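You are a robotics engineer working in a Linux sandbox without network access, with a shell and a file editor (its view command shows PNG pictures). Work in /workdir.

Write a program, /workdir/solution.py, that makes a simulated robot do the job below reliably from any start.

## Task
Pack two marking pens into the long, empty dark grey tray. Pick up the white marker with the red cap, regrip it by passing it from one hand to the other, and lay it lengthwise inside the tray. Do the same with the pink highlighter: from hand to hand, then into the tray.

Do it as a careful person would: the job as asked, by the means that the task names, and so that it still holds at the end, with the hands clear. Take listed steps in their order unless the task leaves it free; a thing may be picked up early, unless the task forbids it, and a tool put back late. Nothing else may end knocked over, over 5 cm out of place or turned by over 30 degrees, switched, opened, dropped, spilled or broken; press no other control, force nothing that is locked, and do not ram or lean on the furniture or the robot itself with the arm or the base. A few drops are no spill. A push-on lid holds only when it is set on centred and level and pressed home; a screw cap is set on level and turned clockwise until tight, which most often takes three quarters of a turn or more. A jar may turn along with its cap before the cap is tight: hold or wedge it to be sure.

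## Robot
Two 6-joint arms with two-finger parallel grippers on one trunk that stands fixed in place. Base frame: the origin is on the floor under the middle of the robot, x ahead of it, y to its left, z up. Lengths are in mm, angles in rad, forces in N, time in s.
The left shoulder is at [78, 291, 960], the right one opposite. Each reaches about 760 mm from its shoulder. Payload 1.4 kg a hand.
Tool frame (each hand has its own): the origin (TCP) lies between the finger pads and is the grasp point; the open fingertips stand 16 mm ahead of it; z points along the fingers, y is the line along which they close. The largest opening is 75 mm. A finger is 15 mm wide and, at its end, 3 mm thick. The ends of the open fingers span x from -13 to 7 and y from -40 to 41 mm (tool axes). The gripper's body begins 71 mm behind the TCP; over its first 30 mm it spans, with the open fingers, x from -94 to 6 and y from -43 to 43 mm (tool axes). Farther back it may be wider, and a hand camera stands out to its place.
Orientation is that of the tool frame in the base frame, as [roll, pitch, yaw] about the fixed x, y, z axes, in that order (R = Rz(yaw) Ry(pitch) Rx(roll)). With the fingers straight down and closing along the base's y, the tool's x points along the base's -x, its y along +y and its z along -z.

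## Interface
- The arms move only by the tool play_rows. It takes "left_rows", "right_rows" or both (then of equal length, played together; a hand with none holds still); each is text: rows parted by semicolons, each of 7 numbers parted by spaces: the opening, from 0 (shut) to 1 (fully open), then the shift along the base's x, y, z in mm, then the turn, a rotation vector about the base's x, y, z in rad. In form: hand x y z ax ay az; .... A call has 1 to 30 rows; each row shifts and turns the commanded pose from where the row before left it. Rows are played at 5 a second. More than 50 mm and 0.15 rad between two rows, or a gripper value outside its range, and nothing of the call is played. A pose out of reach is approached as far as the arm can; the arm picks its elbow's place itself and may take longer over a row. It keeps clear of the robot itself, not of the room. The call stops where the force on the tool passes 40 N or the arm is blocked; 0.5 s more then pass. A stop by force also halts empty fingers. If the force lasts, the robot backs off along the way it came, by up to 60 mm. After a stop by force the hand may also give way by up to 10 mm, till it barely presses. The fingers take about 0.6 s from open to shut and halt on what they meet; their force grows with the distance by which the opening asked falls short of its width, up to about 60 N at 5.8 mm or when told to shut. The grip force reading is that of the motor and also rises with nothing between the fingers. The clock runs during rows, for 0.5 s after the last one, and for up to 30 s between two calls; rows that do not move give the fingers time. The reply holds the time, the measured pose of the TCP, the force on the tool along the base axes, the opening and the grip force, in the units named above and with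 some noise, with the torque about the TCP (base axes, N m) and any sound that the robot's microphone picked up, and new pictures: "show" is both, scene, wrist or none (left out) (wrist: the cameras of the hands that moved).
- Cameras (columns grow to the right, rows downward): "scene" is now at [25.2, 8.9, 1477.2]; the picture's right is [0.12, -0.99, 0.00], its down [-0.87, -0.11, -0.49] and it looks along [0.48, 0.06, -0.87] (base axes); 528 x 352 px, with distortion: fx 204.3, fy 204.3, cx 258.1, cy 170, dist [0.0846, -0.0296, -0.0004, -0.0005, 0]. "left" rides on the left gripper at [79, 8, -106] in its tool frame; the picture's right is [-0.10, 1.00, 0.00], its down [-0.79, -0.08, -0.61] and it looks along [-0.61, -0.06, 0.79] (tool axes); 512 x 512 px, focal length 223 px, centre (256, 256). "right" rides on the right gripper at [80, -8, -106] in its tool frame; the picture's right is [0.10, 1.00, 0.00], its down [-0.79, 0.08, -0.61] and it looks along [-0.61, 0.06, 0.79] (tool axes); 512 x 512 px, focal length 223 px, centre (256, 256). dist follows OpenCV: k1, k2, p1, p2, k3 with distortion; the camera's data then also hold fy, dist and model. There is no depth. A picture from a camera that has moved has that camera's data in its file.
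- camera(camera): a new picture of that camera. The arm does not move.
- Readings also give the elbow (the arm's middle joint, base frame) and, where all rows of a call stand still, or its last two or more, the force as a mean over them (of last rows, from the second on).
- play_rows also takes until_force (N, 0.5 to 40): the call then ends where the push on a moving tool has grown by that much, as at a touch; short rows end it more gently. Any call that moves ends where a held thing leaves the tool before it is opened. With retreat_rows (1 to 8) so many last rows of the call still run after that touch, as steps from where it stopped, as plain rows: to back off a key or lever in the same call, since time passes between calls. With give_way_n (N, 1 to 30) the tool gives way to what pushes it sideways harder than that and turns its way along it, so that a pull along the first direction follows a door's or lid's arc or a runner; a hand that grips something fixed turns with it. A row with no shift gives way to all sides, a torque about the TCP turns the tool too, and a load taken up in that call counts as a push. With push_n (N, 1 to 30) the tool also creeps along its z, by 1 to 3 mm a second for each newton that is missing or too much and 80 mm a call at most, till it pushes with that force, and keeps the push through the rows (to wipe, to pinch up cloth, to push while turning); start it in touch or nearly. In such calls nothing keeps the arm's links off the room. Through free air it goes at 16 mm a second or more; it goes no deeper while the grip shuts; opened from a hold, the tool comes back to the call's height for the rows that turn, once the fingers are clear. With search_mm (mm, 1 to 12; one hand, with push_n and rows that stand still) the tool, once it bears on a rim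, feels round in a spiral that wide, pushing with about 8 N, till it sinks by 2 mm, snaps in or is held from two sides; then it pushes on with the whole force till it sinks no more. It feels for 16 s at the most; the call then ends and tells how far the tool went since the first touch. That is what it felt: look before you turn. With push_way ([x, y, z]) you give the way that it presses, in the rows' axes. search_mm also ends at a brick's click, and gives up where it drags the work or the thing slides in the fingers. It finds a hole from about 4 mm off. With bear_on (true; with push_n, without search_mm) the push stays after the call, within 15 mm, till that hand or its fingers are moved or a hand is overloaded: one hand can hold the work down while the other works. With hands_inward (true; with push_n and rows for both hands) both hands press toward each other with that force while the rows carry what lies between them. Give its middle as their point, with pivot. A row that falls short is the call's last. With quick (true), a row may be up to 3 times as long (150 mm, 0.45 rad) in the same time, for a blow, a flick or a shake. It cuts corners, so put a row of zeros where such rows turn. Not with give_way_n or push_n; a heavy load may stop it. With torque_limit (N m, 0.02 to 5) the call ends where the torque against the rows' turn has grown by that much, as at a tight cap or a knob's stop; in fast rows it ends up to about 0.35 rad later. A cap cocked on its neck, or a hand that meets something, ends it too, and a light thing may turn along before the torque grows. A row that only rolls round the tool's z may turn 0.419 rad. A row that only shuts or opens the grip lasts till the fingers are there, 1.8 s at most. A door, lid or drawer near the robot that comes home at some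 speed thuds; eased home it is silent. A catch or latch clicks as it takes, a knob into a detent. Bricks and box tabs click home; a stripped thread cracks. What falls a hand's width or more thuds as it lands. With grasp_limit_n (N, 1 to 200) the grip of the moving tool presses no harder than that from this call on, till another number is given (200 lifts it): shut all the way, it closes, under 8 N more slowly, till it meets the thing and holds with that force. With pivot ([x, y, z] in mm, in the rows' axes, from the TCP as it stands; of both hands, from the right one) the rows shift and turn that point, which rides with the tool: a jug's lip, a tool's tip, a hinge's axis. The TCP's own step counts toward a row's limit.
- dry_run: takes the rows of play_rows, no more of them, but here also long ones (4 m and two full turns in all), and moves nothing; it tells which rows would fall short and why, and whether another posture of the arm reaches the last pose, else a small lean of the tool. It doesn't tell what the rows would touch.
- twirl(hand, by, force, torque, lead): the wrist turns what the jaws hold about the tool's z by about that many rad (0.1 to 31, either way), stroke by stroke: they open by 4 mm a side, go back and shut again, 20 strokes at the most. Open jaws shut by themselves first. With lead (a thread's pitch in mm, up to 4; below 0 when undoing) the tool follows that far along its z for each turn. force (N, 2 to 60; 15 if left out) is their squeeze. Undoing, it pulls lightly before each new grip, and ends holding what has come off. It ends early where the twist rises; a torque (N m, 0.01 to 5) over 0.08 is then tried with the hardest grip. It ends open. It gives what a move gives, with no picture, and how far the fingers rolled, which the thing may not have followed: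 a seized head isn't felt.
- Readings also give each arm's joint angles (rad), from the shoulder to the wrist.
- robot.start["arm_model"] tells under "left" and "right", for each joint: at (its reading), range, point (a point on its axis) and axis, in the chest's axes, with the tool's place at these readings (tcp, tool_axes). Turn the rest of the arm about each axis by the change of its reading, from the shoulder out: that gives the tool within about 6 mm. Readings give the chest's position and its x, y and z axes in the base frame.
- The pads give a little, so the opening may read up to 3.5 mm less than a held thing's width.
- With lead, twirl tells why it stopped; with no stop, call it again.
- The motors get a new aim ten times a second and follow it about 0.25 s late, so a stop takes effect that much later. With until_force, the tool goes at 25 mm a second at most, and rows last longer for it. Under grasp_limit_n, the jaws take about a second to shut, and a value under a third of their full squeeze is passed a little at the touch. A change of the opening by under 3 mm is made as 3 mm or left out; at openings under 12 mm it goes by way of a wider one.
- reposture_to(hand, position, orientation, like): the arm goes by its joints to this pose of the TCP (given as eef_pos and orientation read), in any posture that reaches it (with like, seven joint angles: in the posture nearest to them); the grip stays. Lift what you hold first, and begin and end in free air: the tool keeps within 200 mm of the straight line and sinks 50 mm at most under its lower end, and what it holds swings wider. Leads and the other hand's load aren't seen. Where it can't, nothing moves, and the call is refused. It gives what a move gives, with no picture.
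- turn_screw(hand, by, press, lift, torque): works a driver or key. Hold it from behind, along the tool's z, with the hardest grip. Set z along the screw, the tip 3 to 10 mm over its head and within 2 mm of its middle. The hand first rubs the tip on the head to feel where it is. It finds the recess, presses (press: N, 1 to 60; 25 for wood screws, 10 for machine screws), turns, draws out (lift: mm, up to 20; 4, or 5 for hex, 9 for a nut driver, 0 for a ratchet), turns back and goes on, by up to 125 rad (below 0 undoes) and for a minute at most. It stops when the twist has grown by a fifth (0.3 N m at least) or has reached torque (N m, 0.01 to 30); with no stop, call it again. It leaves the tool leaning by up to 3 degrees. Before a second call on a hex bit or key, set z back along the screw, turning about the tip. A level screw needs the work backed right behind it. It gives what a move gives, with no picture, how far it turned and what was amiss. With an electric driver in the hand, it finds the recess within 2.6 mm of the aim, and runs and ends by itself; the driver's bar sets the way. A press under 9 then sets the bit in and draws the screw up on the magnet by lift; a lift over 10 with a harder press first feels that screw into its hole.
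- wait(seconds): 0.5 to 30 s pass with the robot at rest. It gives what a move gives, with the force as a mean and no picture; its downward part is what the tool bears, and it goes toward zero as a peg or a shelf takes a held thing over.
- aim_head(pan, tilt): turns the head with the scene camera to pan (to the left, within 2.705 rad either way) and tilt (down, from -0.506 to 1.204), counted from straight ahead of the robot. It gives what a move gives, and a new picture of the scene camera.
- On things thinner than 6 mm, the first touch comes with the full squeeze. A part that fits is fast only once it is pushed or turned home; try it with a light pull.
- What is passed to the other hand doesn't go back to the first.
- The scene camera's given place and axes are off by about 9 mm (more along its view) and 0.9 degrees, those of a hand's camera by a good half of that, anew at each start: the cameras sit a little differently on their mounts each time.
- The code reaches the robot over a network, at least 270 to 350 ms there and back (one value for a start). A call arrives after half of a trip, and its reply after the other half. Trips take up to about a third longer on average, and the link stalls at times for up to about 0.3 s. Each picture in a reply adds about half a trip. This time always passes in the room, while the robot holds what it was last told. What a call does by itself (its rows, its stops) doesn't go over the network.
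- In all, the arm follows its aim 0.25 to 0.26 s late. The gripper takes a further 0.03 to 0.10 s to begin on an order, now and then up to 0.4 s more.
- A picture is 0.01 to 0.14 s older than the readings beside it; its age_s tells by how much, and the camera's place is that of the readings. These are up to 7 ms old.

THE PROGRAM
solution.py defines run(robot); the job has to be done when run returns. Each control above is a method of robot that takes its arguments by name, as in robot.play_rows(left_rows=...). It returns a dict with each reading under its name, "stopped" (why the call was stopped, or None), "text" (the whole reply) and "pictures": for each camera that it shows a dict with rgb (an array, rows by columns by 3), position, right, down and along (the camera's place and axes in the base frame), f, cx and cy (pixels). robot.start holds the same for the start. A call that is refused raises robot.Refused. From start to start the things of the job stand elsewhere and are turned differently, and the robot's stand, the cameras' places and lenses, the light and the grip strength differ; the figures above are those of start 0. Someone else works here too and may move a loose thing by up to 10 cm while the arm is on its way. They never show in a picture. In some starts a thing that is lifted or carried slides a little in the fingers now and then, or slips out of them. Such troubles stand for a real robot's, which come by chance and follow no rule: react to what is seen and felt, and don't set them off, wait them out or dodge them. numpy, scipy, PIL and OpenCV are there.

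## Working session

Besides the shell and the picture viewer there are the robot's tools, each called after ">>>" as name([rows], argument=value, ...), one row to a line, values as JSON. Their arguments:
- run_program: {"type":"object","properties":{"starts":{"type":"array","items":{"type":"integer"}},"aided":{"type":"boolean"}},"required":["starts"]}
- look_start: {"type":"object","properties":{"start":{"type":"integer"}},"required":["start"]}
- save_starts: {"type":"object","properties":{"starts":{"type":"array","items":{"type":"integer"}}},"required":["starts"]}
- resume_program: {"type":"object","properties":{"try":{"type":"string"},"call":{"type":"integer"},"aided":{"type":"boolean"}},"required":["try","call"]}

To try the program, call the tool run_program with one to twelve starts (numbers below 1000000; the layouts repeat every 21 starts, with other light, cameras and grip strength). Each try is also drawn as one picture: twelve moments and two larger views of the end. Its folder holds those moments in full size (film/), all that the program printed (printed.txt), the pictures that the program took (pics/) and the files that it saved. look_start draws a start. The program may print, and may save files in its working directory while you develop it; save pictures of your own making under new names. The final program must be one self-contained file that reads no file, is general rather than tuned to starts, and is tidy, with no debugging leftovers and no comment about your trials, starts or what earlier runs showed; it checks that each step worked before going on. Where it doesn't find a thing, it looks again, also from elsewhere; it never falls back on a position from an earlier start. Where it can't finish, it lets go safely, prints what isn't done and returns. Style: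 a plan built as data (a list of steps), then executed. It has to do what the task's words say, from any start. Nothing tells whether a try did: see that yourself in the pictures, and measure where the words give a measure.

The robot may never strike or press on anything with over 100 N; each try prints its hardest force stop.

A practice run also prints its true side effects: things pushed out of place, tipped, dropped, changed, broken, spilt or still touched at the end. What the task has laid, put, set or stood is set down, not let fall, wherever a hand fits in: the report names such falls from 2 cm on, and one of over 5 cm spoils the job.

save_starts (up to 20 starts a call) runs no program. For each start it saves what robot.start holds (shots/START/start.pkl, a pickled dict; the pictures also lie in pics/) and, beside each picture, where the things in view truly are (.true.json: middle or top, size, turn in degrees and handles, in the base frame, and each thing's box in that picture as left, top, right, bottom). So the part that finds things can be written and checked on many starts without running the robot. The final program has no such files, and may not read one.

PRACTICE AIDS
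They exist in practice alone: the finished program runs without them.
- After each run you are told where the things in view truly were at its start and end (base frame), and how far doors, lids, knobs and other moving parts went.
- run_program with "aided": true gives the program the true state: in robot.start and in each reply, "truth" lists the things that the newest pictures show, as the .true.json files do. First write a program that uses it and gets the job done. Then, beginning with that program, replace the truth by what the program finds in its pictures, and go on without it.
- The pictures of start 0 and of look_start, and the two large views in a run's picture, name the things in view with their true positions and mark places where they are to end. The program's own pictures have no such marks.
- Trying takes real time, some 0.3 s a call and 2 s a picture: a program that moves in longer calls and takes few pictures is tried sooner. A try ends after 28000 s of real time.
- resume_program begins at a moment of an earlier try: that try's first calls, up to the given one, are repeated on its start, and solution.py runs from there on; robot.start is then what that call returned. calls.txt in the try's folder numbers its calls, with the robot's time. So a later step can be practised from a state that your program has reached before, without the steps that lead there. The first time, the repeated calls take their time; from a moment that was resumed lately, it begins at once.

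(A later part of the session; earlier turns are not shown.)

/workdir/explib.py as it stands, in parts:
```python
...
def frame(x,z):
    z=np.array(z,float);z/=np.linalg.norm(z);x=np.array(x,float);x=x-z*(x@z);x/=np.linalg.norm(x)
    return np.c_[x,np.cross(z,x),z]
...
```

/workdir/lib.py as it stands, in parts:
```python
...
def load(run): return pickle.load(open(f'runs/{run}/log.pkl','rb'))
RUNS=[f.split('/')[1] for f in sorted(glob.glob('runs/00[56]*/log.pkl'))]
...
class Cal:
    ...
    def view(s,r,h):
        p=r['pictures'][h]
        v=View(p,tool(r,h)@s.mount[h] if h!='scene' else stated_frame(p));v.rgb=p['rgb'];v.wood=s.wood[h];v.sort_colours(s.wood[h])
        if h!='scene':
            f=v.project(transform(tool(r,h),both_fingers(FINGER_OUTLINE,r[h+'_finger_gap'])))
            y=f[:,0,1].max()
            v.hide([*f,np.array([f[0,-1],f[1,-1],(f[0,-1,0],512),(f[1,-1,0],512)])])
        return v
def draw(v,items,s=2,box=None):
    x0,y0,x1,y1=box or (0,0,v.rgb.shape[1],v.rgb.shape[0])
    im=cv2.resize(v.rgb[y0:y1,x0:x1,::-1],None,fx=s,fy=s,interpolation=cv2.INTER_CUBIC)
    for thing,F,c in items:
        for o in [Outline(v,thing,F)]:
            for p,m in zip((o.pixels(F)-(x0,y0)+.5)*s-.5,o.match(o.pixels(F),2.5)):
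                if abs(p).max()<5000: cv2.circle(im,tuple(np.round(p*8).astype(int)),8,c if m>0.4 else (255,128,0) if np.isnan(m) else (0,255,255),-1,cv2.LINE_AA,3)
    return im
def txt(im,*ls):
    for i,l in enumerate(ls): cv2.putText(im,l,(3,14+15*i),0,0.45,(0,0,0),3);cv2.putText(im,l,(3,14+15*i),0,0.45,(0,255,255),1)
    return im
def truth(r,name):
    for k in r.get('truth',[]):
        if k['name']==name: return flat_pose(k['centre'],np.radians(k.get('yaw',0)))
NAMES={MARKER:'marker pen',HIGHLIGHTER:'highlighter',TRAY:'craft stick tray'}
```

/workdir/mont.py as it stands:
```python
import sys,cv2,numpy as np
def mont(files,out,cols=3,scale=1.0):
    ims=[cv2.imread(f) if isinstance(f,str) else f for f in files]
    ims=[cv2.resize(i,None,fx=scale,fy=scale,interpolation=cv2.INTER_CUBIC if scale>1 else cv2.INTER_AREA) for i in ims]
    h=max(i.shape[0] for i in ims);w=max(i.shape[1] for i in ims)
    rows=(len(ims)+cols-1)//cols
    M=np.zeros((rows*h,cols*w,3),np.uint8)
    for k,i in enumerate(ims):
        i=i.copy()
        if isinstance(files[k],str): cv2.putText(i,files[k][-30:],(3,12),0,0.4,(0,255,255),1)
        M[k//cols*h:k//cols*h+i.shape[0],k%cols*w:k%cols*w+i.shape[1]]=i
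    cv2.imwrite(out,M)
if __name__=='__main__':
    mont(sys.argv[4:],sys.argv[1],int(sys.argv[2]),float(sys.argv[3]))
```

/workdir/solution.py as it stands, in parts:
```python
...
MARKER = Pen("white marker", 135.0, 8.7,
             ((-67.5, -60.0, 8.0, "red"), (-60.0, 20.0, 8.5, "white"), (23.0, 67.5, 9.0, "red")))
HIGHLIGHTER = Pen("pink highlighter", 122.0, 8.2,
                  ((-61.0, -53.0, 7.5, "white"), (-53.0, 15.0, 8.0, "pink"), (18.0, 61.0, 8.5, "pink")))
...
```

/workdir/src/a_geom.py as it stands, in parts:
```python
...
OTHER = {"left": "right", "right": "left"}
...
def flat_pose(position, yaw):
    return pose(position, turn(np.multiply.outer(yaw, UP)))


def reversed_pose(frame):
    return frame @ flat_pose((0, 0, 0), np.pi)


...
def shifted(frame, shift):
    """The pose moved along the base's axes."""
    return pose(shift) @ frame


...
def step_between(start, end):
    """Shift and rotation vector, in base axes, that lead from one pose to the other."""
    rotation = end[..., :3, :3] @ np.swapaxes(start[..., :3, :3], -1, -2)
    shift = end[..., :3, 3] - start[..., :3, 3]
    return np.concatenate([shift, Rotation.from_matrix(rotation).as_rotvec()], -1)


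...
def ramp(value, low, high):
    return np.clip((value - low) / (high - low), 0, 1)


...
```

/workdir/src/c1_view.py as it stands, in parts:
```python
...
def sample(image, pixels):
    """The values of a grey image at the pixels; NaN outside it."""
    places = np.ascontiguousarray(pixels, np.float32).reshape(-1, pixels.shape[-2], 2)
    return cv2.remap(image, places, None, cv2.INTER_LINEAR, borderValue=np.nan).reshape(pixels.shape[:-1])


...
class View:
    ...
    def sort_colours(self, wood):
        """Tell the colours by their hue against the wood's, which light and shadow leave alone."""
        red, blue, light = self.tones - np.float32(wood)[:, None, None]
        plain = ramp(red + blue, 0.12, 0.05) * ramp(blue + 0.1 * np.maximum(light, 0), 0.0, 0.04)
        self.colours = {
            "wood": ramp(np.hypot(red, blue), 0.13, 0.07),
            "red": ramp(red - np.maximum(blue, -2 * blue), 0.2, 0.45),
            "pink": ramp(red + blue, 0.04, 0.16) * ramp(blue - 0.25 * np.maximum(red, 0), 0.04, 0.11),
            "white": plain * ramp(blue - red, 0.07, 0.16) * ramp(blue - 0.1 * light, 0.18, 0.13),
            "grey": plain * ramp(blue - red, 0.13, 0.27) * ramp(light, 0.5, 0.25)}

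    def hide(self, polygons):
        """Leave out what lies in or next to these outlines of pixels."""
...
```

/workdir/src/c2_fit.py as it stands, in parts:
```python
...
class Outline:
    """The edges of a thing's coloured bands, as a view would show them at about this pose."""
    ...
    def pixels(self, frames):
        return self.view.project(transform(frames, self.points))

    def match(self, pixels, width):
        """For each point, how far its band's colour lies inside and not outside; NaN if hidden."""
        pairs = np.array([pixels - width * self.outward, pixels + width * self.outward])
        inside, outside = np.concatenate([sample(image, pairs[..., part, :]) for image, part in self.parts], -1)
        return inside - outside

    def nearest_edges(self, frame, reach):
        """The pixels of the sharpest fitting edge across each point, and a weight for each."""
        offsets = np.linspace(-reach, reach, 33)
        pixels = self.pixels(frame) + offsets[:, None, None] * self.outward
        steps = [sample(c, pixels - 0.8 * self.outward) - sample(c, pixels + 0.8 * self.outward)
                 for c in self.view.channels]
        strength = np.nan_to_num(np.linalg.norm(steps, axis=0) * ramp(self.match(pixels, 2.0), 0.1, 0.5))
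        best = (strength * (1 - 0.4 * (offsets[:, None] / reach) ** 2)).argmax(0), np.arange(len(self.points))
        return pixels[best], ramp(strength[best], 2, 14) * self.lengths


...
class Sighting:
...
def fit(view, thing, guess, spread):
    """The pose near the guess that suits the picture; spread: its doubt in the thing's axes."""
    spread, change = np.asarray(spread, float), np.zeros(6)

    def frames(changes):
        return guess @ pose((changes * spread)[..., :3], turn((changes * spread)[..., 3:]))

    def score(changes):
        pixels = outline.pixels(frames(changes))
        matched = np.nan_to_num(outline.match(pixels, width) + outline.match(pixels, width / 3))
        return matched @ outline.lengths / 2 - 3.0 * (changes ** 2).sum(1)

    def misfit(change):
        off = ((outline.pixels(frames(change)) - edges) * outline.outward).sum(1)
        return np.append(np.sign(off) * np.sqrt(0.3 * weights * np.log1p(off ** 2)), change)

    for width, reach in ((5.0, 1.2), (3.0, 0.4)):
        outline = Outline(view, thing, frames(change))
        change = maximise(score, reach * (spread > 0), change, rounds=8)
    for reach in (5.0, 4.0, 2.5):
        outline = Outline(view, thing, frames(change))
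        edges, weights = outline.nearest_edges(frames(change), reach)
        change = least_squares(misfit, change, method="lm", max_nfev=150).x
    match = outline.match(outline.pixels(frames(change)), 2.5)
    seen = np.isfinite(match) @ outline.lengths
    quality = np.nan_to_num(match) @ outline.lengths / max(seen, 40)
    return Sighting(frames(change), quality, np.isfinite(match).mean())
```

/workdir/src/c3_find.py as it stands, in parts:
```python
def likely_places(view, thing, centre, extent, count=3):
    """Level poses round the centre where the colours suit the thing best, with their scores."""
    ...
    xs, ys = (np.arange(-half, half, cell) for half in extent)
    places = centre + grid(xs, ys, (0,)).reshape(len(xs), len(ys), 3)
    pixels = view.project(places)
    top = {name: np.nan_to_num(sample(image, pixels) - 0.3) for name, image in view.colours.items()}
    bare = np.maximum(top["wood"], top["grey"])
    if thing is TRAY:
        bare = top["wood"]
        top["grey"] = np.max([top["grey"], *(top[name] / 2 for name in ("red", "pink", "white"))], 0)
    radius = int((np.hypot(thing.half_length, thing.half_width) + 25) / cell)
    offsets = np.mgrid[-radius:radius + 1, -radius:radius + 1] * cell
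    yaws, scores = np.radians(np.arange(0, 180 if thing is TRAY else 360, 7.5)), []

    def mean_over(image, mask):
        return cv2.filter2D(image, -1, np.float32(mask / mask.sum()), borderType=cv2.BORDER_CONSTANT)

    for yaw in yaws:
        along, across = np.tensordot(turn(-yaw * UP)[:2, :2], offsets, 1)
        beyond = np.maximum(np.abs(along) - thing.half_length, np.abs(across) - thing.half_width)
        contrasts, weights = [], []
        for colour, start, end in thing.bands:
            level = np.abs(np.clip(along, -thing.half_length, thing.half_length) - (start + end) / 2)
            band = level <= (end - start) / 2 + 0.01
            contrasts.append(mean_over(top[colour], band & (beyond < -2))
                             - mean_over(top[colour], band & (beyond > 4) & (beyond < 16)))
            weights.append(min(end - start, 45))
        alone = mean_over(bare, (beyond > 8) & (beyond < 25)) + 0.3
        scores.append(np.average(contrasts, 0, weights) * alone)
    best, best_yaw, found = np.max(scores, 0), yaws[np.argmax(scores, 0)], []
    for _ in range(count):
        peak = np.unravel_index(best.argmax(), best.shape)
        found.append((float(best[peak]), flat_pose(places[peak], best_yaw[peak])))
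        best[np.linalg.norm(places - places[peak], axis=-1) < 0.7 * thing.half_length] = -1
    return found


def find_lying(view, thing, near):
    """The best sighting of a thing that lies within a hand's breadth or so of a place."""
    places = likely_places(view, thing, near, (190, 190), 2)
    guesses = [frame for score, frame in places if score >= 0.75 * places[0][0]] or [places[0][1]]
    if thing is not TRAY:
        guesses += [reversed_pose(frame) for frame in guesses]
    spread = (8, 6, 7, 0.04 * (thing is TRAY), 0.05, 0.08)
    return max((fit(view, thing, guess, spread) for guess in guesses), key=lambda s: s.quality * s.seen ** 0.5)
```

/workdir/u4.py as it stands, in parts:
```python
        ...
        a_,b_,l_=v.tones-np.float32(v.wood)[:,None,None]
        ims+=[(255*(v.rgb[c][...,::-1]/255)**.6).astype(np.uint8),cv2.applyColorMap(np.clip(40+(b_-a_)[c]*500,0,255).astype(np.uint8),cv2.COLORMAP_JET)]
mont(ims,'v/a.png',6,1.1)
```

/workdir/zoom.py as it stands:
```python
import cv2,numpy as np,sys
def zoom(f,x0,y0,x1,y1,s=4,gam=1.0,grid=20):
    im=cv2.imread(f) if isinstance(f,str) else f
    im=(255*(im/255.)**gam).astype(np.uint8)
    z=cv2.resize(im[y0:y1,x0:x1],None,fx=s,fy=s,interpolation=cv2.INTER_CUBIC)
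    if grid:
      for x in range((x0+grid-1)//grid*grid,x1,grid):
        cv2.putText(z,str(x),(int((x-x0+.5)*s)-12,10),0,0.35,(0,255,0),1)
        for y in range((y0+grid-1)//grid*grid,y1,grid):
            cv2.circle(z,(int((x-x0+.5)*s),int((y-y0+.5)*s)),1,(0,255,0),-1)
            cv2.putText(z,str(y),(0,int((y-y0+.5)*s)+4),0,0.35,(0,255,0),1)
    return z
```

View /workdir/v/a.png

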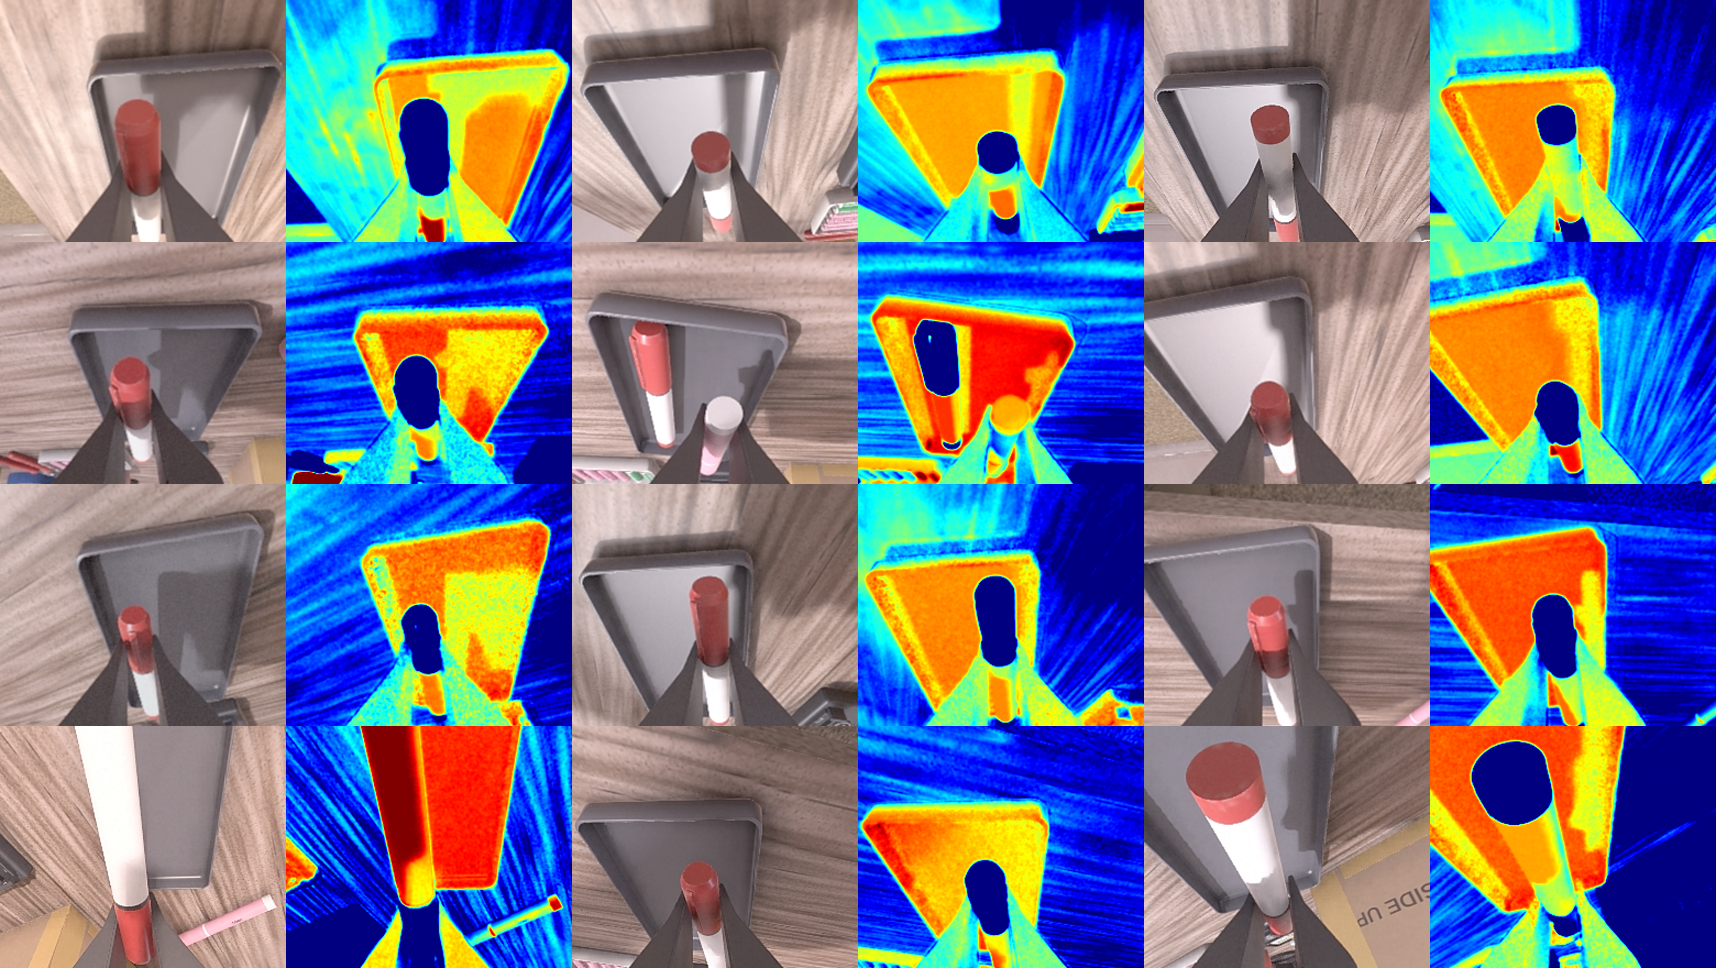

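```bash
cd /workdir && python3 - <<'EOF'
s=open('src/c1_view.py').read()
s=s.replace('plain * ramp(blue - red, 0.13, 0.27) * ramp(light, 0.5, 0.25)','plain * ramp(blue - red - 0.08 * np.clip(light, 0, 0.6), 0.08, 0.21)')
open('src/c1_view.py','w').write(s)
s=open('src/c3_find.py').read()
s=s[:s.index('def find_lying')]+'''def find_lying(view, thing, expected):
    """The best sighting of a thing that lies where it is expected, or was moved from there."""
    places = likely_places(view, thing, expected[:3, 3], (210, 210), 2)
    guesses = [expected] + [frame for score, frame in places if score >= 0.75 * places[0][0]]
    if thing is not TRAY:
        guesses += [reversed_pose(frame) for frame in guesses[1:]]
    spread = (8, 7, 7, 0.04 * (thing is TRAY), 0.05, 0.08)
    return max((fit(view, thing, guess, spread) for guess in guesses), key=lambda s: s.quality * s.seen ** 0.3)
'''
open('src/c3_find.py','w').write(s)
EOF
cat > u10.py <<'EOF'
from lib import *
ims=[]
for run in RUNS:
    L=load(run);C=Cal(L);n=0
    for i,e in enumerate(L):
        r=e['reply'];tag=e['tag']
        if truth(r,NAMES[TRAY]) is not None: T=truth(r,NAMES[TRAY])
        if tag=='touch': t=OTHER[list(r['pictures'])[0]];o=f'{run[4:]:8}{t[0]}';pen=MARKER if t=='left' else HIGHLIGHTER
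        if tag in('put100','put40','puttouch','putup'):
            v=C.view(r,t);P=truth(r,NAMES[pen])
            if P is not None:
                p=max((fit(v,pen,P@flat_pose((0,0,0),a),(10,10,10,0,.08,.08)) for a in(0,np.pi)),key=lambda s:s.quality)
                v.hide([Outline(v,pen,p.frame).pixels(p.frame)])
            t0=time.time();s=find_lying(v,TRAY,shifted(T,(int(sys.argv[2]),int(sys.argv[2]),0)));d=step_between(T,s.frame if s.frame[:3,0]@T[:3,0]>0 else reversed_pose(s.frame))
            o+=' | %3.0f %3.0f %3.0f  %2.0f %2.0f %2.0f q%.2f s%.2f'%(*d[:3],*np.degrees(d[3:]),s.quality,s.seen)
            if P is not None:
                F=s.frame if s.frame[:3,0]@T[:3,0]>0 else reversed_pose(s.frame)
                o+=' e%3.0f%3.0f%3.0f'%tuple((np.linalg.inv(F)@p.frame-np.linalg.inv(T)@P)[:3,3])
            if tag==sys.argv[1]: ims.append(txt(draw(v,[(TRAY,s.frame,(0,255,0))],1,(90,0,420,380)),run[4:],'%.2f'%s.quality))
            if tag=='putup': print(o,'%.1f'%(time.time()-t0))
mont(ims[:15],'v/a.png',5,1)
EOF
python3 u10.py put40 60
```

```text
start0  l |   1   3  -9  -0  5  1 q0.62 s0.82 e -9 -1  2 |   3   4  -7   0  4  1 q0.58 s0.75 e -5  0  2 |  15  -3  -5   1  3  0 q0.39 s0.67 e-18  1  1 |   1   0 -10  -0  5  0 q0.63 s1.00 e -8 -1  3 0.2
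start0  r |   3 -12 -10  -2  2  2 q0.74 s0.82 e -6  0  5 |   4 -10  -9  -0  2  2 q0.70 s0.78 e -5  1  6 |   9 -10  -7  -3  3  3 q0.83 s0.46 e -9 -1  2 |  -1  -9  -8  -1  3  3 q0.79 s0.99 e -7 -1  7 0.2
start2  l |   2 -15   2  -1 -1 -1 q0.73 s0.54 e 10 -0  3 |   7 -24 -10   0 -2 -1 q0.72 s0.51 e 19  5 14 | -44  25   8  -1 -0 89 q0.34 s0.81 e-38 -9 -6 |   8 -22  -8  -4  2 -2 q0.67 s0.77 e 13  6 13 0.2
start2  r |  -1   3   3   2  1  1 q0.71 s0.74 e  0 -0 -0 |   6 -35   0  -4 -1 88 q0.24 s0.89 e  2 -1  2 | -29 -35   2  -0  0 47 q0.10 s0.79 e-14-34  4 |  -2   2   5   1  3  3 q0.77 s0.79 e-19  0 16 0.2
start1  l |  -4   4  -5  -1  3  1 q0.71 s0.72 e  0 -2  1 |   1   5  -6  -1  4  0 q0.68 s0.60 e -0 -1  3 | -26 -32 -12   2  1 90 q0.27 s0.84 e 40-62  9 |  -3   4  -5  -0  4  0 q0.73 s0.69 e -3 -1  2 0.2
start1  r |  11  26   9   4 -5  1 q0.82 s0.72 e -5 -1  4 |   5  19   8   4 -5  1 q0.80 s0.60 e  0  3 -3 |   1  20   5   6 -4  2 q0.71 s0.58 e  2  2 -4 |   8  24  12   0 -4  1 q0.85 s0.78 e -1  0  8 0.2
start10 l |  -2  10  -5   2  3 -2 q0.82 s0.82 e -1  0  3 |  -0   7  -7   1  0 -1 q0.84 s0.58 e -1 -2  6 |   4  11  -6   0  1 -1 q0.87 s0.49 e -7  1  4 |  -4   8  -4   1  3 -2 q0.79 s0.92 e  0  0  2 0.2
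start10 r |   1   1  -3  -1  1 -1 q0.85 s0.69 e-10 -0  8 |   0   4  -0  -0  1 -0 q0.81 s0.57 e -8  1  6 | 212  48  -3  -4 11 -57 q0.48 s0.85 e-195 -3-28 |   3   1  -0  -0  1 -1 q0.84 s0.75 e-10  0 13 0.2
start15 l |   4 -11   3  -2  1 -2 q0.38 s0.69 e  8 -2  1 |   8  -9   2   0  0 -2 q0.38 s0.61 e  9 -3  2 | -17  26  -3   1 -1 45 q0.08 s0.81 e 13 20  8 |   4 -12   7   0  0 -1 q0.56 s0.74 e 12  0  3 0.2
start15 r |   4   4   4   1 -1 -0 q0.62 s0.72 e  6 -0  2 |   4   1   3   0 -1 -2 q0.49 s0.65 e  5  0  4 |   2   0  -1  -2  3 -4 q0.37 s0.66 e  7 -1  8 |   4   4   5   1 -1 -1 q0.59 s0.77 e 12  1 10 0.2
start17 l |  -1 -11   4  -3 -2  1 q0.66 s0.66 e -6  5 -2 | -30  20  -5   1 -3 89 q0.36 s0.88 e 64-20  8 | -29  20  -8   2 -3 -42 q0.04 s0.78 e-29 33  6 | -14  22  -3   3 -2 -52 q0.10 s0.86 e-22 24 -1 0.2
start17 r |   3  11   3   2 -2  1 q0.85 s0.58 e  4 -0  4 |  -1  11   5   2 -1  2 q0.76 s0.59 e  5 -0  4 |  -1   9   5   2  3  1 q0.65 s0.54 e  6 -2  2 |   7  14  -1   5  2  2 q0.76 s0.85 e 10 -6 17 0.3
start3  l |   5  10  -0   2  2 -1 q0.65 s0.71 e -6  1  1 |   8   9  -2   1  2 -1 q0.54 s0.58 e -5  0  1 | -15 -36  -6   1 -1 89 q0.25 s0.77 e 54-49  5 |   5  10  -0   2  2 -0 q0.54 s0.70 e -5 -1  4 0.2
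start3  r |  -2   3   1  -3 -0  4 q0.75 s0.74 e -3 -9  0 |  -4   1  -1   2  1  4 q0.73 s0.49 e  1  0  8 |   4  11  -8  -4 -0  5 q0.83 s0.46 e-10-11 13 |  -2   3   0   0 -0  3 q0.70 s0.92 e  1 -1 23 0.2
start4  l | 205 -45  -8  -2 -4 58 q0.11 s1.00 e-156-42 26 | 208 -66   7   6 -3 69 q0.18 s0.91 e-183 -1-14 | 217 -77  13   7  5 62 q0.24 s0.81 e-194-33-38 | -29  16  -9  -4 -2 89 q0.32 s0.86 e 64-32  0 0.3
start4  r |   2   7   1   2 -0  2 q0.92 s0.61 e  4  1  5 |  32 -16  -7   3 -2 -29 q0.13 s0.77 e  5-24 14 |   0   5   2   2 -0  2 q0.73 s0.55 e  4  0  4 |   2   8   2   2  1  3 q0.81 s0.76 e  7 -0 11 0.2
start5  l |  -2   5  -1   1  3  1 q0.76 s0.67 e -2  3 -1 | -27 -39   1   0 -1 -89 q0.40 s0.85 e-50 11 -1 | -37  19  -2   8  8 -85 q0.30 s0.82 e  1 16  0 |  -1   5  -3  -0  2  1 q0.85 s0.73 e -6  1  6 0.2
start5  r |   1   8   6   4  0 -0 q0.81 s0.69 e -3  4 -1 |   0   6   4  -1 -1 -0 q0.91 s0.51 e -1 -2 -2 |  16  17  -8   1 -0 -0 q0.53 s0.62 e-19-10 12 |   1  10   5  -0  0 -1 q0.79 s0.91 e -1 -0  3 0.2
start6  l | -35   2  -6  -1  1 -38 q0.11 s0.78 e-10  6  9 | -39   7  -2   5  0 -33 q0.14 s0.75 e -9 22  1 | -38  10  -5   3 -0 -40 q0.10 s0.77 e-12 20  6 |   2 -25  -8   1 -2 24 q0.19 s0.64 e -3 22 14 0.2
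start6  r |  -0   4  -0   1  2  1 q0.86 s0.66 e -9 -2 14 |  -1   8  -3  -0 -2  2 q0.70 s0.52 e  7  1  5 |  -1   7  -3   1 -1  2 q0.73 s0.49 e  4  1  6 |   1   1   0   1  0  2 q0.70 s0.89 e -1 -0  9 0.2
start7  l |   2   0   5  -2 -0  3 q0.64 s0.68 e -2  4 -8 |  22  29  -7   2 -6 -83 q0.29 s0.85 e  1  5  2 | 249 -60   6   1 -3 -1 q0.33 s0.58 e-76-244  1 |  -0   1  -0   4  1  3 q0.66 s0.72 e -7  1 -0 0.2
start7  r |   5  11   3   1 -2  2 q0.83 s0.58 e  4 -3  2 |   2  13   4   1 -2  2 q0.73 s0.57 e  5 -0  5 |  32  -6 -13  -1  2 -30 q0.11 s0.76 e 12-15 17 |   6   9   7  -1 -1  3 q0.72 s0.80 e 10 -1 10 0.2
start8  l |  -3  -4  -4  -0 -0 -2 q0.57 s0.55 e  0  0 10 |  -0   1   2  -3 -0 -1 q0.89 s0.54 e  6  1  2 |  -0   4   2  -4 -3 -1 q0.87 s0.51 e  6  3  1 |  -2  -6   2  -2 -1 -1 q0.74 s0.78 e -0  0  3 0.2
start8  r |  -1  -4  -8  -1  3  4 q0.91 s0.72 e  5 -2  5 |   1  -2  -5  -2  3  4 q0.88 s0.62 e  4 -1  3 |   3  -1  -7  -4  1  2 q0.84 s0.57 e  5 -1  6 |  -1  -4  -7  -0  3  4 q0.87 s0.78 e  8 -0  9 0.2
start9  l |   5  -0  -2   1  2  4 q0.62 s0.66 e 10 -1  2 |   6   0  -0   0  2  3 q0.46 s0.62 e  8  1  1 |   4  -0  -1   2  0  3 q0.55 s0.57 e  7 -0  2 |   7  -0  -1   1  1  3 q0.60 s0.72 e 12 -0  6 0.2
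```

```bash
cd /workdir && cat > u11.py <<'EOF'
from lib import *
ims=[]
for a in sys.argv[1:]:
    run,ids=a.split(':');L=load(run);C=Cal(L)
    for k in ids.split(','):
        h={'l':'left','r':'right'}[k[-1]];r=L[int(k[:-1])]['reply'];v=C.view(r,h);T=truth(r,NAMES[TRAY])
        s=fit(v,TRAY,T,(8,8,8,.04,.05,.08));it=[(TRAY,s.frame,(0,255,0))]
        for pen in MARKER,HIGHLIGHTER:
            P=truth(r,NAMES[pen])
            if P is not None and np.linalg.norm((P-T)[:3,3])<60:
                p=max((fit(v,pen,P@flat_pose((0,0,0),a),(10,10,10,0,.08,.08)) for a in(0,np.pi)),key=lambda s:s.quality);it.append((pen,p.frame,(0,255,0)));print(pen.name,(p.frame-P)[:3,3],p.quality)
        print(run,k,(s.frame-T)[:3,3],s.quality)
        c=Outline(v,TRAY,s.frame).pixels(s.frame);c=((c.min(0)+c.max(0))/2).astype(int).clip(95,417)
        v.rgb=(255*(v.rgb/255)**.6).astype(np.uint8)
        ims.append(draw(v,it,3,(c[0]-95,c[1]-95,c[0]+95,c[1]+95)))
mont(ims,'v/a.png',3,1)
EOF
python3 u11.py 006_start15:20l,40r 006_start10:40r 006_start3:40r 006_start17:40r 006_start9:20l
```

```text
white marker [ -7.6 -10.1  10.1] 0.7261782251956884
006_start15 20l [  4.8 -12.4   6.6] 0.5680568737011199
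white marker [-4.5  6.2  9.6] 0.8284486667974247
pink highlighter [-7.8  4.5 15.5] 0.5744319592971259
006_start15 40r [4.1 3.9 5.6] 0.5634039669218764
white marker [ 1.2 -2.4  4.1] 0.9692990985602503
pink highlighter [-1.5 -8.8 12.9] 0.6608836010265632
006_start10 40r [ 2.6  0.8 -0.4] 0.836052353816053
white marker [-2.8  0.6  7. ] 0.8678710484019526
pink highlighter [ 0.6  2.  23.6] 0.6772230494515534
006_start3 40r [-1.9  3.   0.4] 0.700568895219729
white marker [ 0.3  7.2 11.6] 0.9385914341413435
pink highlighter [ 2.   2.5 14.5] 0.7575453340117383
006_start17 40r [ 2.2 10.4  6.1] 0.7229995757219095
white marker [-2.5  3.1  5.1] 0.8521353373192467
006_start9 20l [ 6.4  0.  -0.1] 0.583498328069235
```

View /workdir/v/a.png

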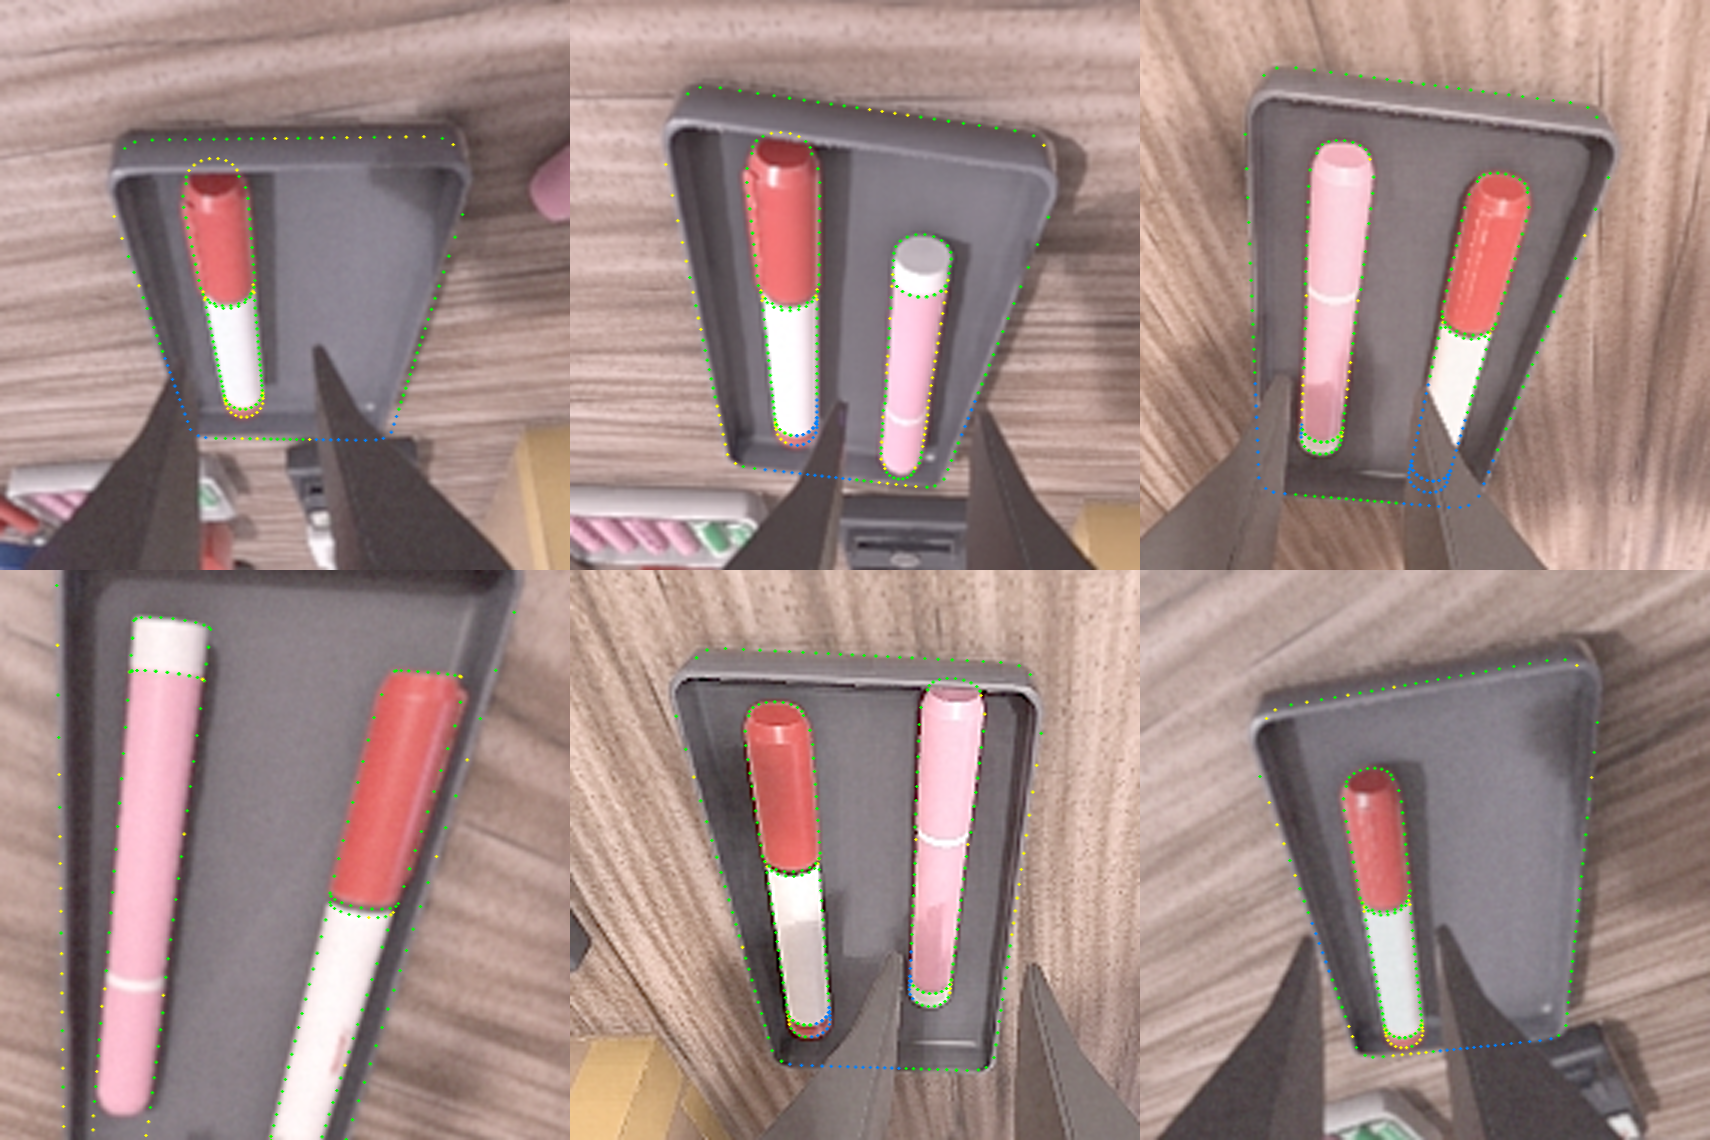

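```bash
cd /workdir && python3 - <<'EOF'
s=open('src/c1_view.py').read()
s=s.replace('''"pink": ramp(red + blue, 0.04, 0.16) * ramp''','''"pink": ramp(red + blue + 0.2 * glare, 0.14, 0.3) * ramp''')
s=s.replace('0.08 * np.clip(light, 0, 0.6)','0.08 * glare').replace('''        plain = ramp(red + blue, 0.12, 0.05) * ramp(blue + 0.1 * np.maximum(light, 0), 0.0, 0.04)''','''        glare = np.clip(light, 0, 0.6)
        plain = ramp(red + blue, 0.12, 0.05) * ramp(blue + 0.1 * glare, 0.0, 0.04)''')
open('src/c1_view.py','w').write(s)
s=open('src/c2_fit.py').read()
s=s.replace('ramp(self.match(pixels, 2.0), 0.1, 0.5)','ramp(self.match(pixels, 3.0), 0.05, 0.45)').replace('outline.pixels(frames(change)), 2.5)','outline.pixels(frames(change)), 3.0)')
open('src/c2_fit.py','w').write(s)
s=open('src/c3_find.py').read()
a=s.index('    top = {');b=s.index('    radius = ')
s=s[:a]+'''    top = {name: sample(image, pixels) for name, image in view.colours.items()}
    bare = np.nan_to_num(np.max([top["wood"], top["white"] / 2, top["grey"] * (thing is not TRAY)], 0), nan=0.9)
    top["grey"] = np.maximum(top["grey"], np.maximum(top["red"], top["pink"]) / 2)
    top = {name: np.nan_to_num(image - 0.5) for name, image in top.items()}
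'''+s[b:]
s=s.replace('(beyond < 25)) + 0.3','(beyond < 25))')
open('src/c3_find.py','w').write(s)
EOF
python3 u10.py put40 60
```

```text
start0  l |   2   3 -10  -1  5  1 q0.62 s0.82 e-10 -2  3 |   3   5  -7  -1  4  1 q0.60 s0.75 e -5 -1  2 |   4   5  -5  -0  4  0 q0.64 s0.56 e -4  0  1 |   1  -0 -10  -0  5  0 q0.67 s0.99 e -8 -2  4 0.2
start0  r |   3 -11 -11  -2  2  2 q0.68 s0.82 e -5 -0  7 |   4  -9  -9  -1  2  2 q0.64 s0.79 e -5  1  6 |   9 -10  -8  -2  3  3 q0.83 s0.46 e -9 -1  3 |  -1  -9 -10  -2  2  3 q0.73 s0.98 e -4 -1  5 0.2
start2  l |   3 -16  -2  -1 -2 -1 q0.75 s0.55 e 12 -0  6 |   6 -24  -8  -1 -0 -1 q0.73 s0.50 e 17  7 13 |   5 -23  -5  -2 -0 -2 q0.65 s0.49 e 17  6 10 |   2 -16   1  -1 -2 -1 q0.63 s0.79 e  9 -1  4 0.2
start2  r |  -1   2  -1  -2  1  1 q0.68 s0.76 e  3 -1 -3 |  -2   3  -0  -1  1  2 q0.68 s0.65 e  1 -2  2 |  -3   2  -2  -1  2  3 q0.69 s0.59 e -4 -1  6 |  -3   1   6   1  4  3 q0.83 s0.78 e -4 -1  3 0.2
start1  l |  -4   5  -6  -2  3  1 q0.76 s0.72 e  3 -4  2 |   1   5  -6  -1  4  0 q0.70 s0.60 e  2 -1  2 |   3   5  -5   0  4 -0 q0.55 s0.53 e -0 -1  1 |  -3   4  -6  -0  3 -0 q0.76 s0.68 e -4 -1  3 0.2
start1  r |  10  27   9  -1 -6  0 q0.81 s0.75 e -4 -2 15 |   6  20   6   4 -4  1 q0.76 s0.64 e -0  1 -1 |   0  19   8   2 -5  1 q0.66 s0.57 e  1  3  1 |   9  25  11   1 -5  1 q0.88 s0.78 e -2 -0  8 0.2
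start10 l |  -1  10  -9   2 -2 -1 q0.66 s0.81 e  3 -7 10 |  -0   7  -8   1 -1 -2 q0.82 s0.58 e -1 -3  8 |   4  12  -6   0  1 -1 q0.85 s0.50 e -7  1  4 |  -2   8  -7   3  3 -1 q0.56 s0.92 e  0  2  5 0.2
start10 r |   1   2  -4  -1  1 -1 q0.88 s0.69 e -6 -1  6 |  -0   6  -3  -1  1 -1 q0.78 s0.57 e -5 -1  5 |   0   5  -0   0  1 -1 q0.65 s0.53 e -4 -1  3 |   2   2  -3   0 -0 -1 q0.83 s0.74 e -4 -1  5 0.2
start15 l |   7 -11   1  -2 -0 -2 q0.53 s0.65 e  9 -1  4 |   7  -9   2   0 -1 -2 q0.39 s0.62 e  6 -3  2 |   7  -8   1   2  0 -1 q0.30 s0.57 e  6 -3  3 |   2 -11   6   1 -1  1 q0.51 s0.75 e  9 -0  4 0.2
start15 r |   3   5   4   2 -1 -0 q0.63 s0.72 e  5 -1  3 |   3   1   2   0  0 -1 q0.52 s0.66 e  4  0  3 |   2   1  -0  -1  2 -3 q0.36 s0.66 e  6 -0  7 |   5   4   4   1 -1 -1 q0.61 s0.77 e  7  1  5 0.2
start17 l |  -3 -12  -4   2  0 -2 q0.66 s0.69 e-15  1  4 | -31  20  -5   0 -2 89 q0.36 s0.89 e 65-21  8 |  -4 -21  -1   1  1 -1 q0.59 s0.51 e-19 -0  3 |  -3 -15  -4   1 -0 -1 q0.60 s0.71 e-13 -0  2 0.2
start17 r |   3  11   3   2 -1  1 q0.88 s0.57 e  3  1  4 |  -0  12   3   2 -2  1 q0.80 s0.59 e  4  0  5 |  -1  11   2   1 -2  0 q0.76 s0.55 e  4 -1  3 |   7  16  -3   6  1  2 q0.80 s0.85 e  5 -5 11 0.2
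start3  l |   5  10  -2   0  1 -1 q0.66 s0.71 e -7 -1  3 |   8   9  -2   2  1 -1 q0.53 s0.58 e -5  1  1 |   8   8  -3   1  1 -1 q0.50 s0.54 e -6  2  3 |   6  11  -1   2  1 -0 q0.58 s0.70 e-10 -1  9 0.2
start3  r |  -3   2  -1   0 -2  3 q0.58 s0.72 e  1 -3  3 |   1   3  -2   1  0  4 q0.61 s0.48 e -5 -1  4 |   5  12  -9  -2 -1  3 q0.68 s0.48 e-10-10  9 |  -2   3   0   1 -0  3 q0.72 s0.92 e  0  0  6 0.2
start4  l |   6 -16   1  -1 -3 -2 q0.61 s0.65 e-11 -1  2 |   2   2   1  -1 -1 -2 q0.35 s0.60 e 10 -3  4 |  -0   8  -1   0  0 -3 q0.25 s0.57 e 16 -1  5 |   7  21   4  -2 -2  1 q0.31 s0.76 e 38 -4-13 0.2
start4  r |   2   7   0   2 -0  2 q0.94 s0.61 e  4  1  5 |   0   7   0   0 -0  2 q0.87 s0.58 e  5 -1  5 |   1   5   2   2  0  3 q0.71 s0.56 e  4 -0  3 |   2   9   0   3  0  3 q0.83 s0.76 e  5 -1  8 0.2
start5  l |  -1   5  -3   1  2  1 q0.82 s0.67 e -2  2  1 |   2   6  -2   1  1  1 q0.79 s0.55 e -1  1  0 |   3   4  -3  -1  3  1 q0.66 s0.50 e -6  1  3 |  -1   5  -3  -0  2  1 q0.90 s0.71 e -6  1  7 0.2
start5  r |   1   9   5   0 -1 -0 q0.72 s0.68 e -3 -2 -2 |   0   6   1  -0 -0  0 q0.69 s0.51 e -1 -2  1 |  19  18 -10   2 -0 -1 q0.51 s0.61 e-21-10 14 |   2   9   3   1 -1 -1 q0.73 s0.89 e -1  0  2 0.2
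start6  l |   6 -15   1  -0 -3 -1 q0.68 s0.64 e-10  2  2 |   2 -17   3   0 -4 -1 q0.43 s0.52 e-10  1 -2 |   1 -19  -2  -1  0 -3 q0.51 s0.45 e-14 -0  6 |   5 -16   1   1 -1 -2 q0.58 s0.65 e-13 -0  6 0.2
start6  r |  -2   4   4   4  1  2 q0.80 s0.76 e -4  2 -1 |  -1   7  -4  -0 -3  2 q0.65 s0.51 e  6  2  7 |   0   4  -2   1  1  3 q0.68 s0.49 e  0  0  3 |  -0   1  -0   2 -0  3 q0.68 s0.90 e -1  0  5 0.2
start7  l |   2  -0   4  -2 -1  4 q0.70 s0.68 e -2  4 -6 |  -1  -7  -4   2  4  1 q0.59 s0.57 e-12 -0  3 |   5  -5  -1   4 -1  5 q0.40 s0.52 e-10 -3 -2 |  -0   2   0   5  1  3 q0.67 s0.70 e -6  1 -1 0.2
start7  r |   5  12   2   2 -1  2 q0.88 s0.58 e  4 -3  5 |   2  14   2  -0 -2  2 q0.74 s0.59 e  6 -0  4 |   2  14  -2  -2 -6 -0 q0.81 s0.54 e  8  2  8 |   5   8   9  -1 -3  2 q0.82 s0.80 e  2 -0  0 0.2
start8  l |  -2  -4  -3  -1  1 -2 q0.65 s0.52 e  2 -2  9 |  -1  -2  -0  -1  2 -1 q0.59 s0.53 e  2 -2  5 |  -0   3   1  -3 -1 -1 q0.85 s0.48 e  5  2  2 |  -2  -6  -0  -1 -2 -2 q0.63 s0.77 e -0  1  4 0.2
start8  r |  -1  -3  -8  -1  3  4 q0.93 s0.72 e  4 -2  5 |   1  -1  -5  -1  3  4 q0.85 s0.61 e  4 -2  2 |   3  -1  -8  -5  1  2 q0.87 s0.57 e  5 -1  7 |  -1  -4  -8  -1  3  4 q0.91 s0.78 e  6 -1  7 0.2
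start9  l |   6  -0  -2   2  2  4 q0.60 s0.65 e 11 -1  2 |   4   2  -1  -4  4  4 q0.58 s0.61 e  6  5 -0 |   4  -0  -2   2  1  3 q0.59 s0.58 e  8  0  3 |   6  -0   0   2  2  3 q0.54 s0.70 e 11 -0  5 0.2
```

```bash
cd /workdir && python3 u11.py 005_start2:15l,16l 006_start17:15l 006_start4:15l 006_start6:16l 006_start9:15l >/dev/null
```

```text
(no output)
```

View /workdir/v/a.png

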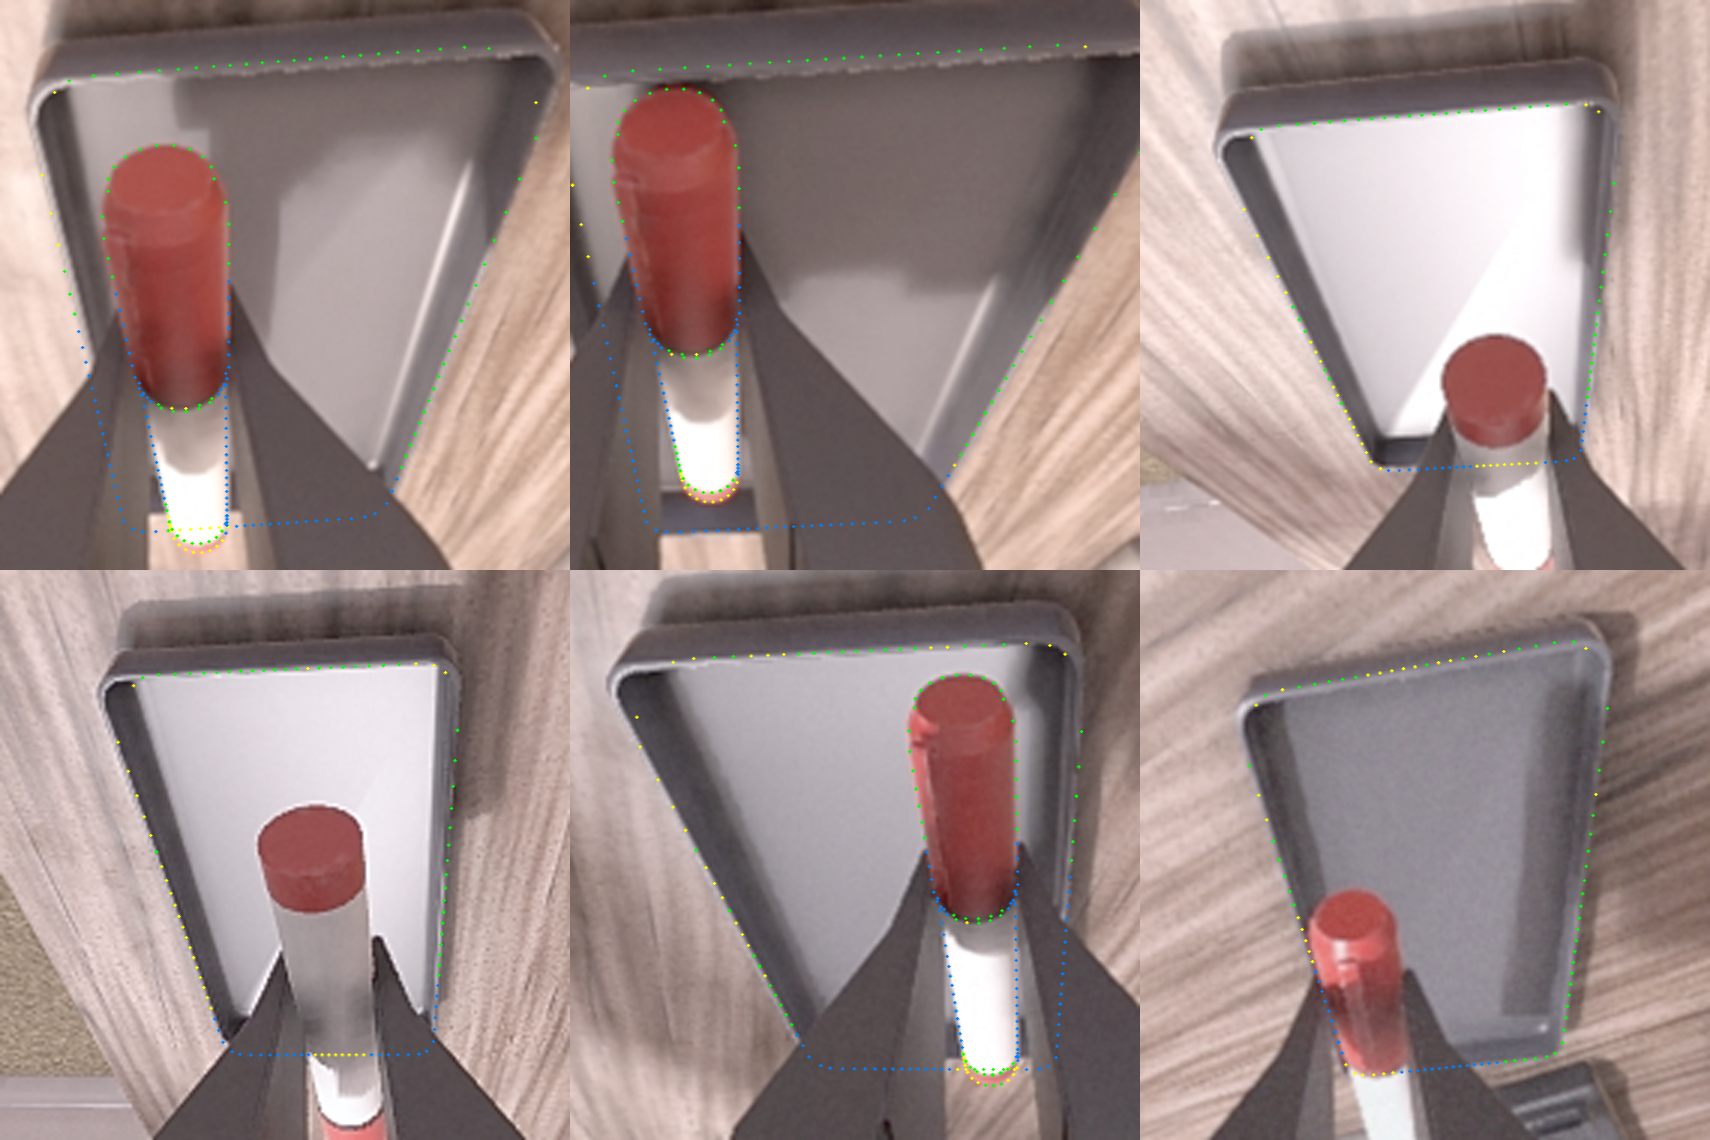

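```bash
cd /workdir && sed -i 's/(b_-a_)\[c\]\*500/(b_-a_-0.15*l_)[c]*550/' u4.py && python3 u4.py 005_start2:15l,16l 006_start17:15l 006_start4:15l 006_start15:16l,36r 006_start7:16l 006_start9:15l 006_start6:16l 006_start3:16l,36r 005_start0:15l 006_start1:16l 006_start10:36r 006_start8:36r
```

```text
(no output)
```

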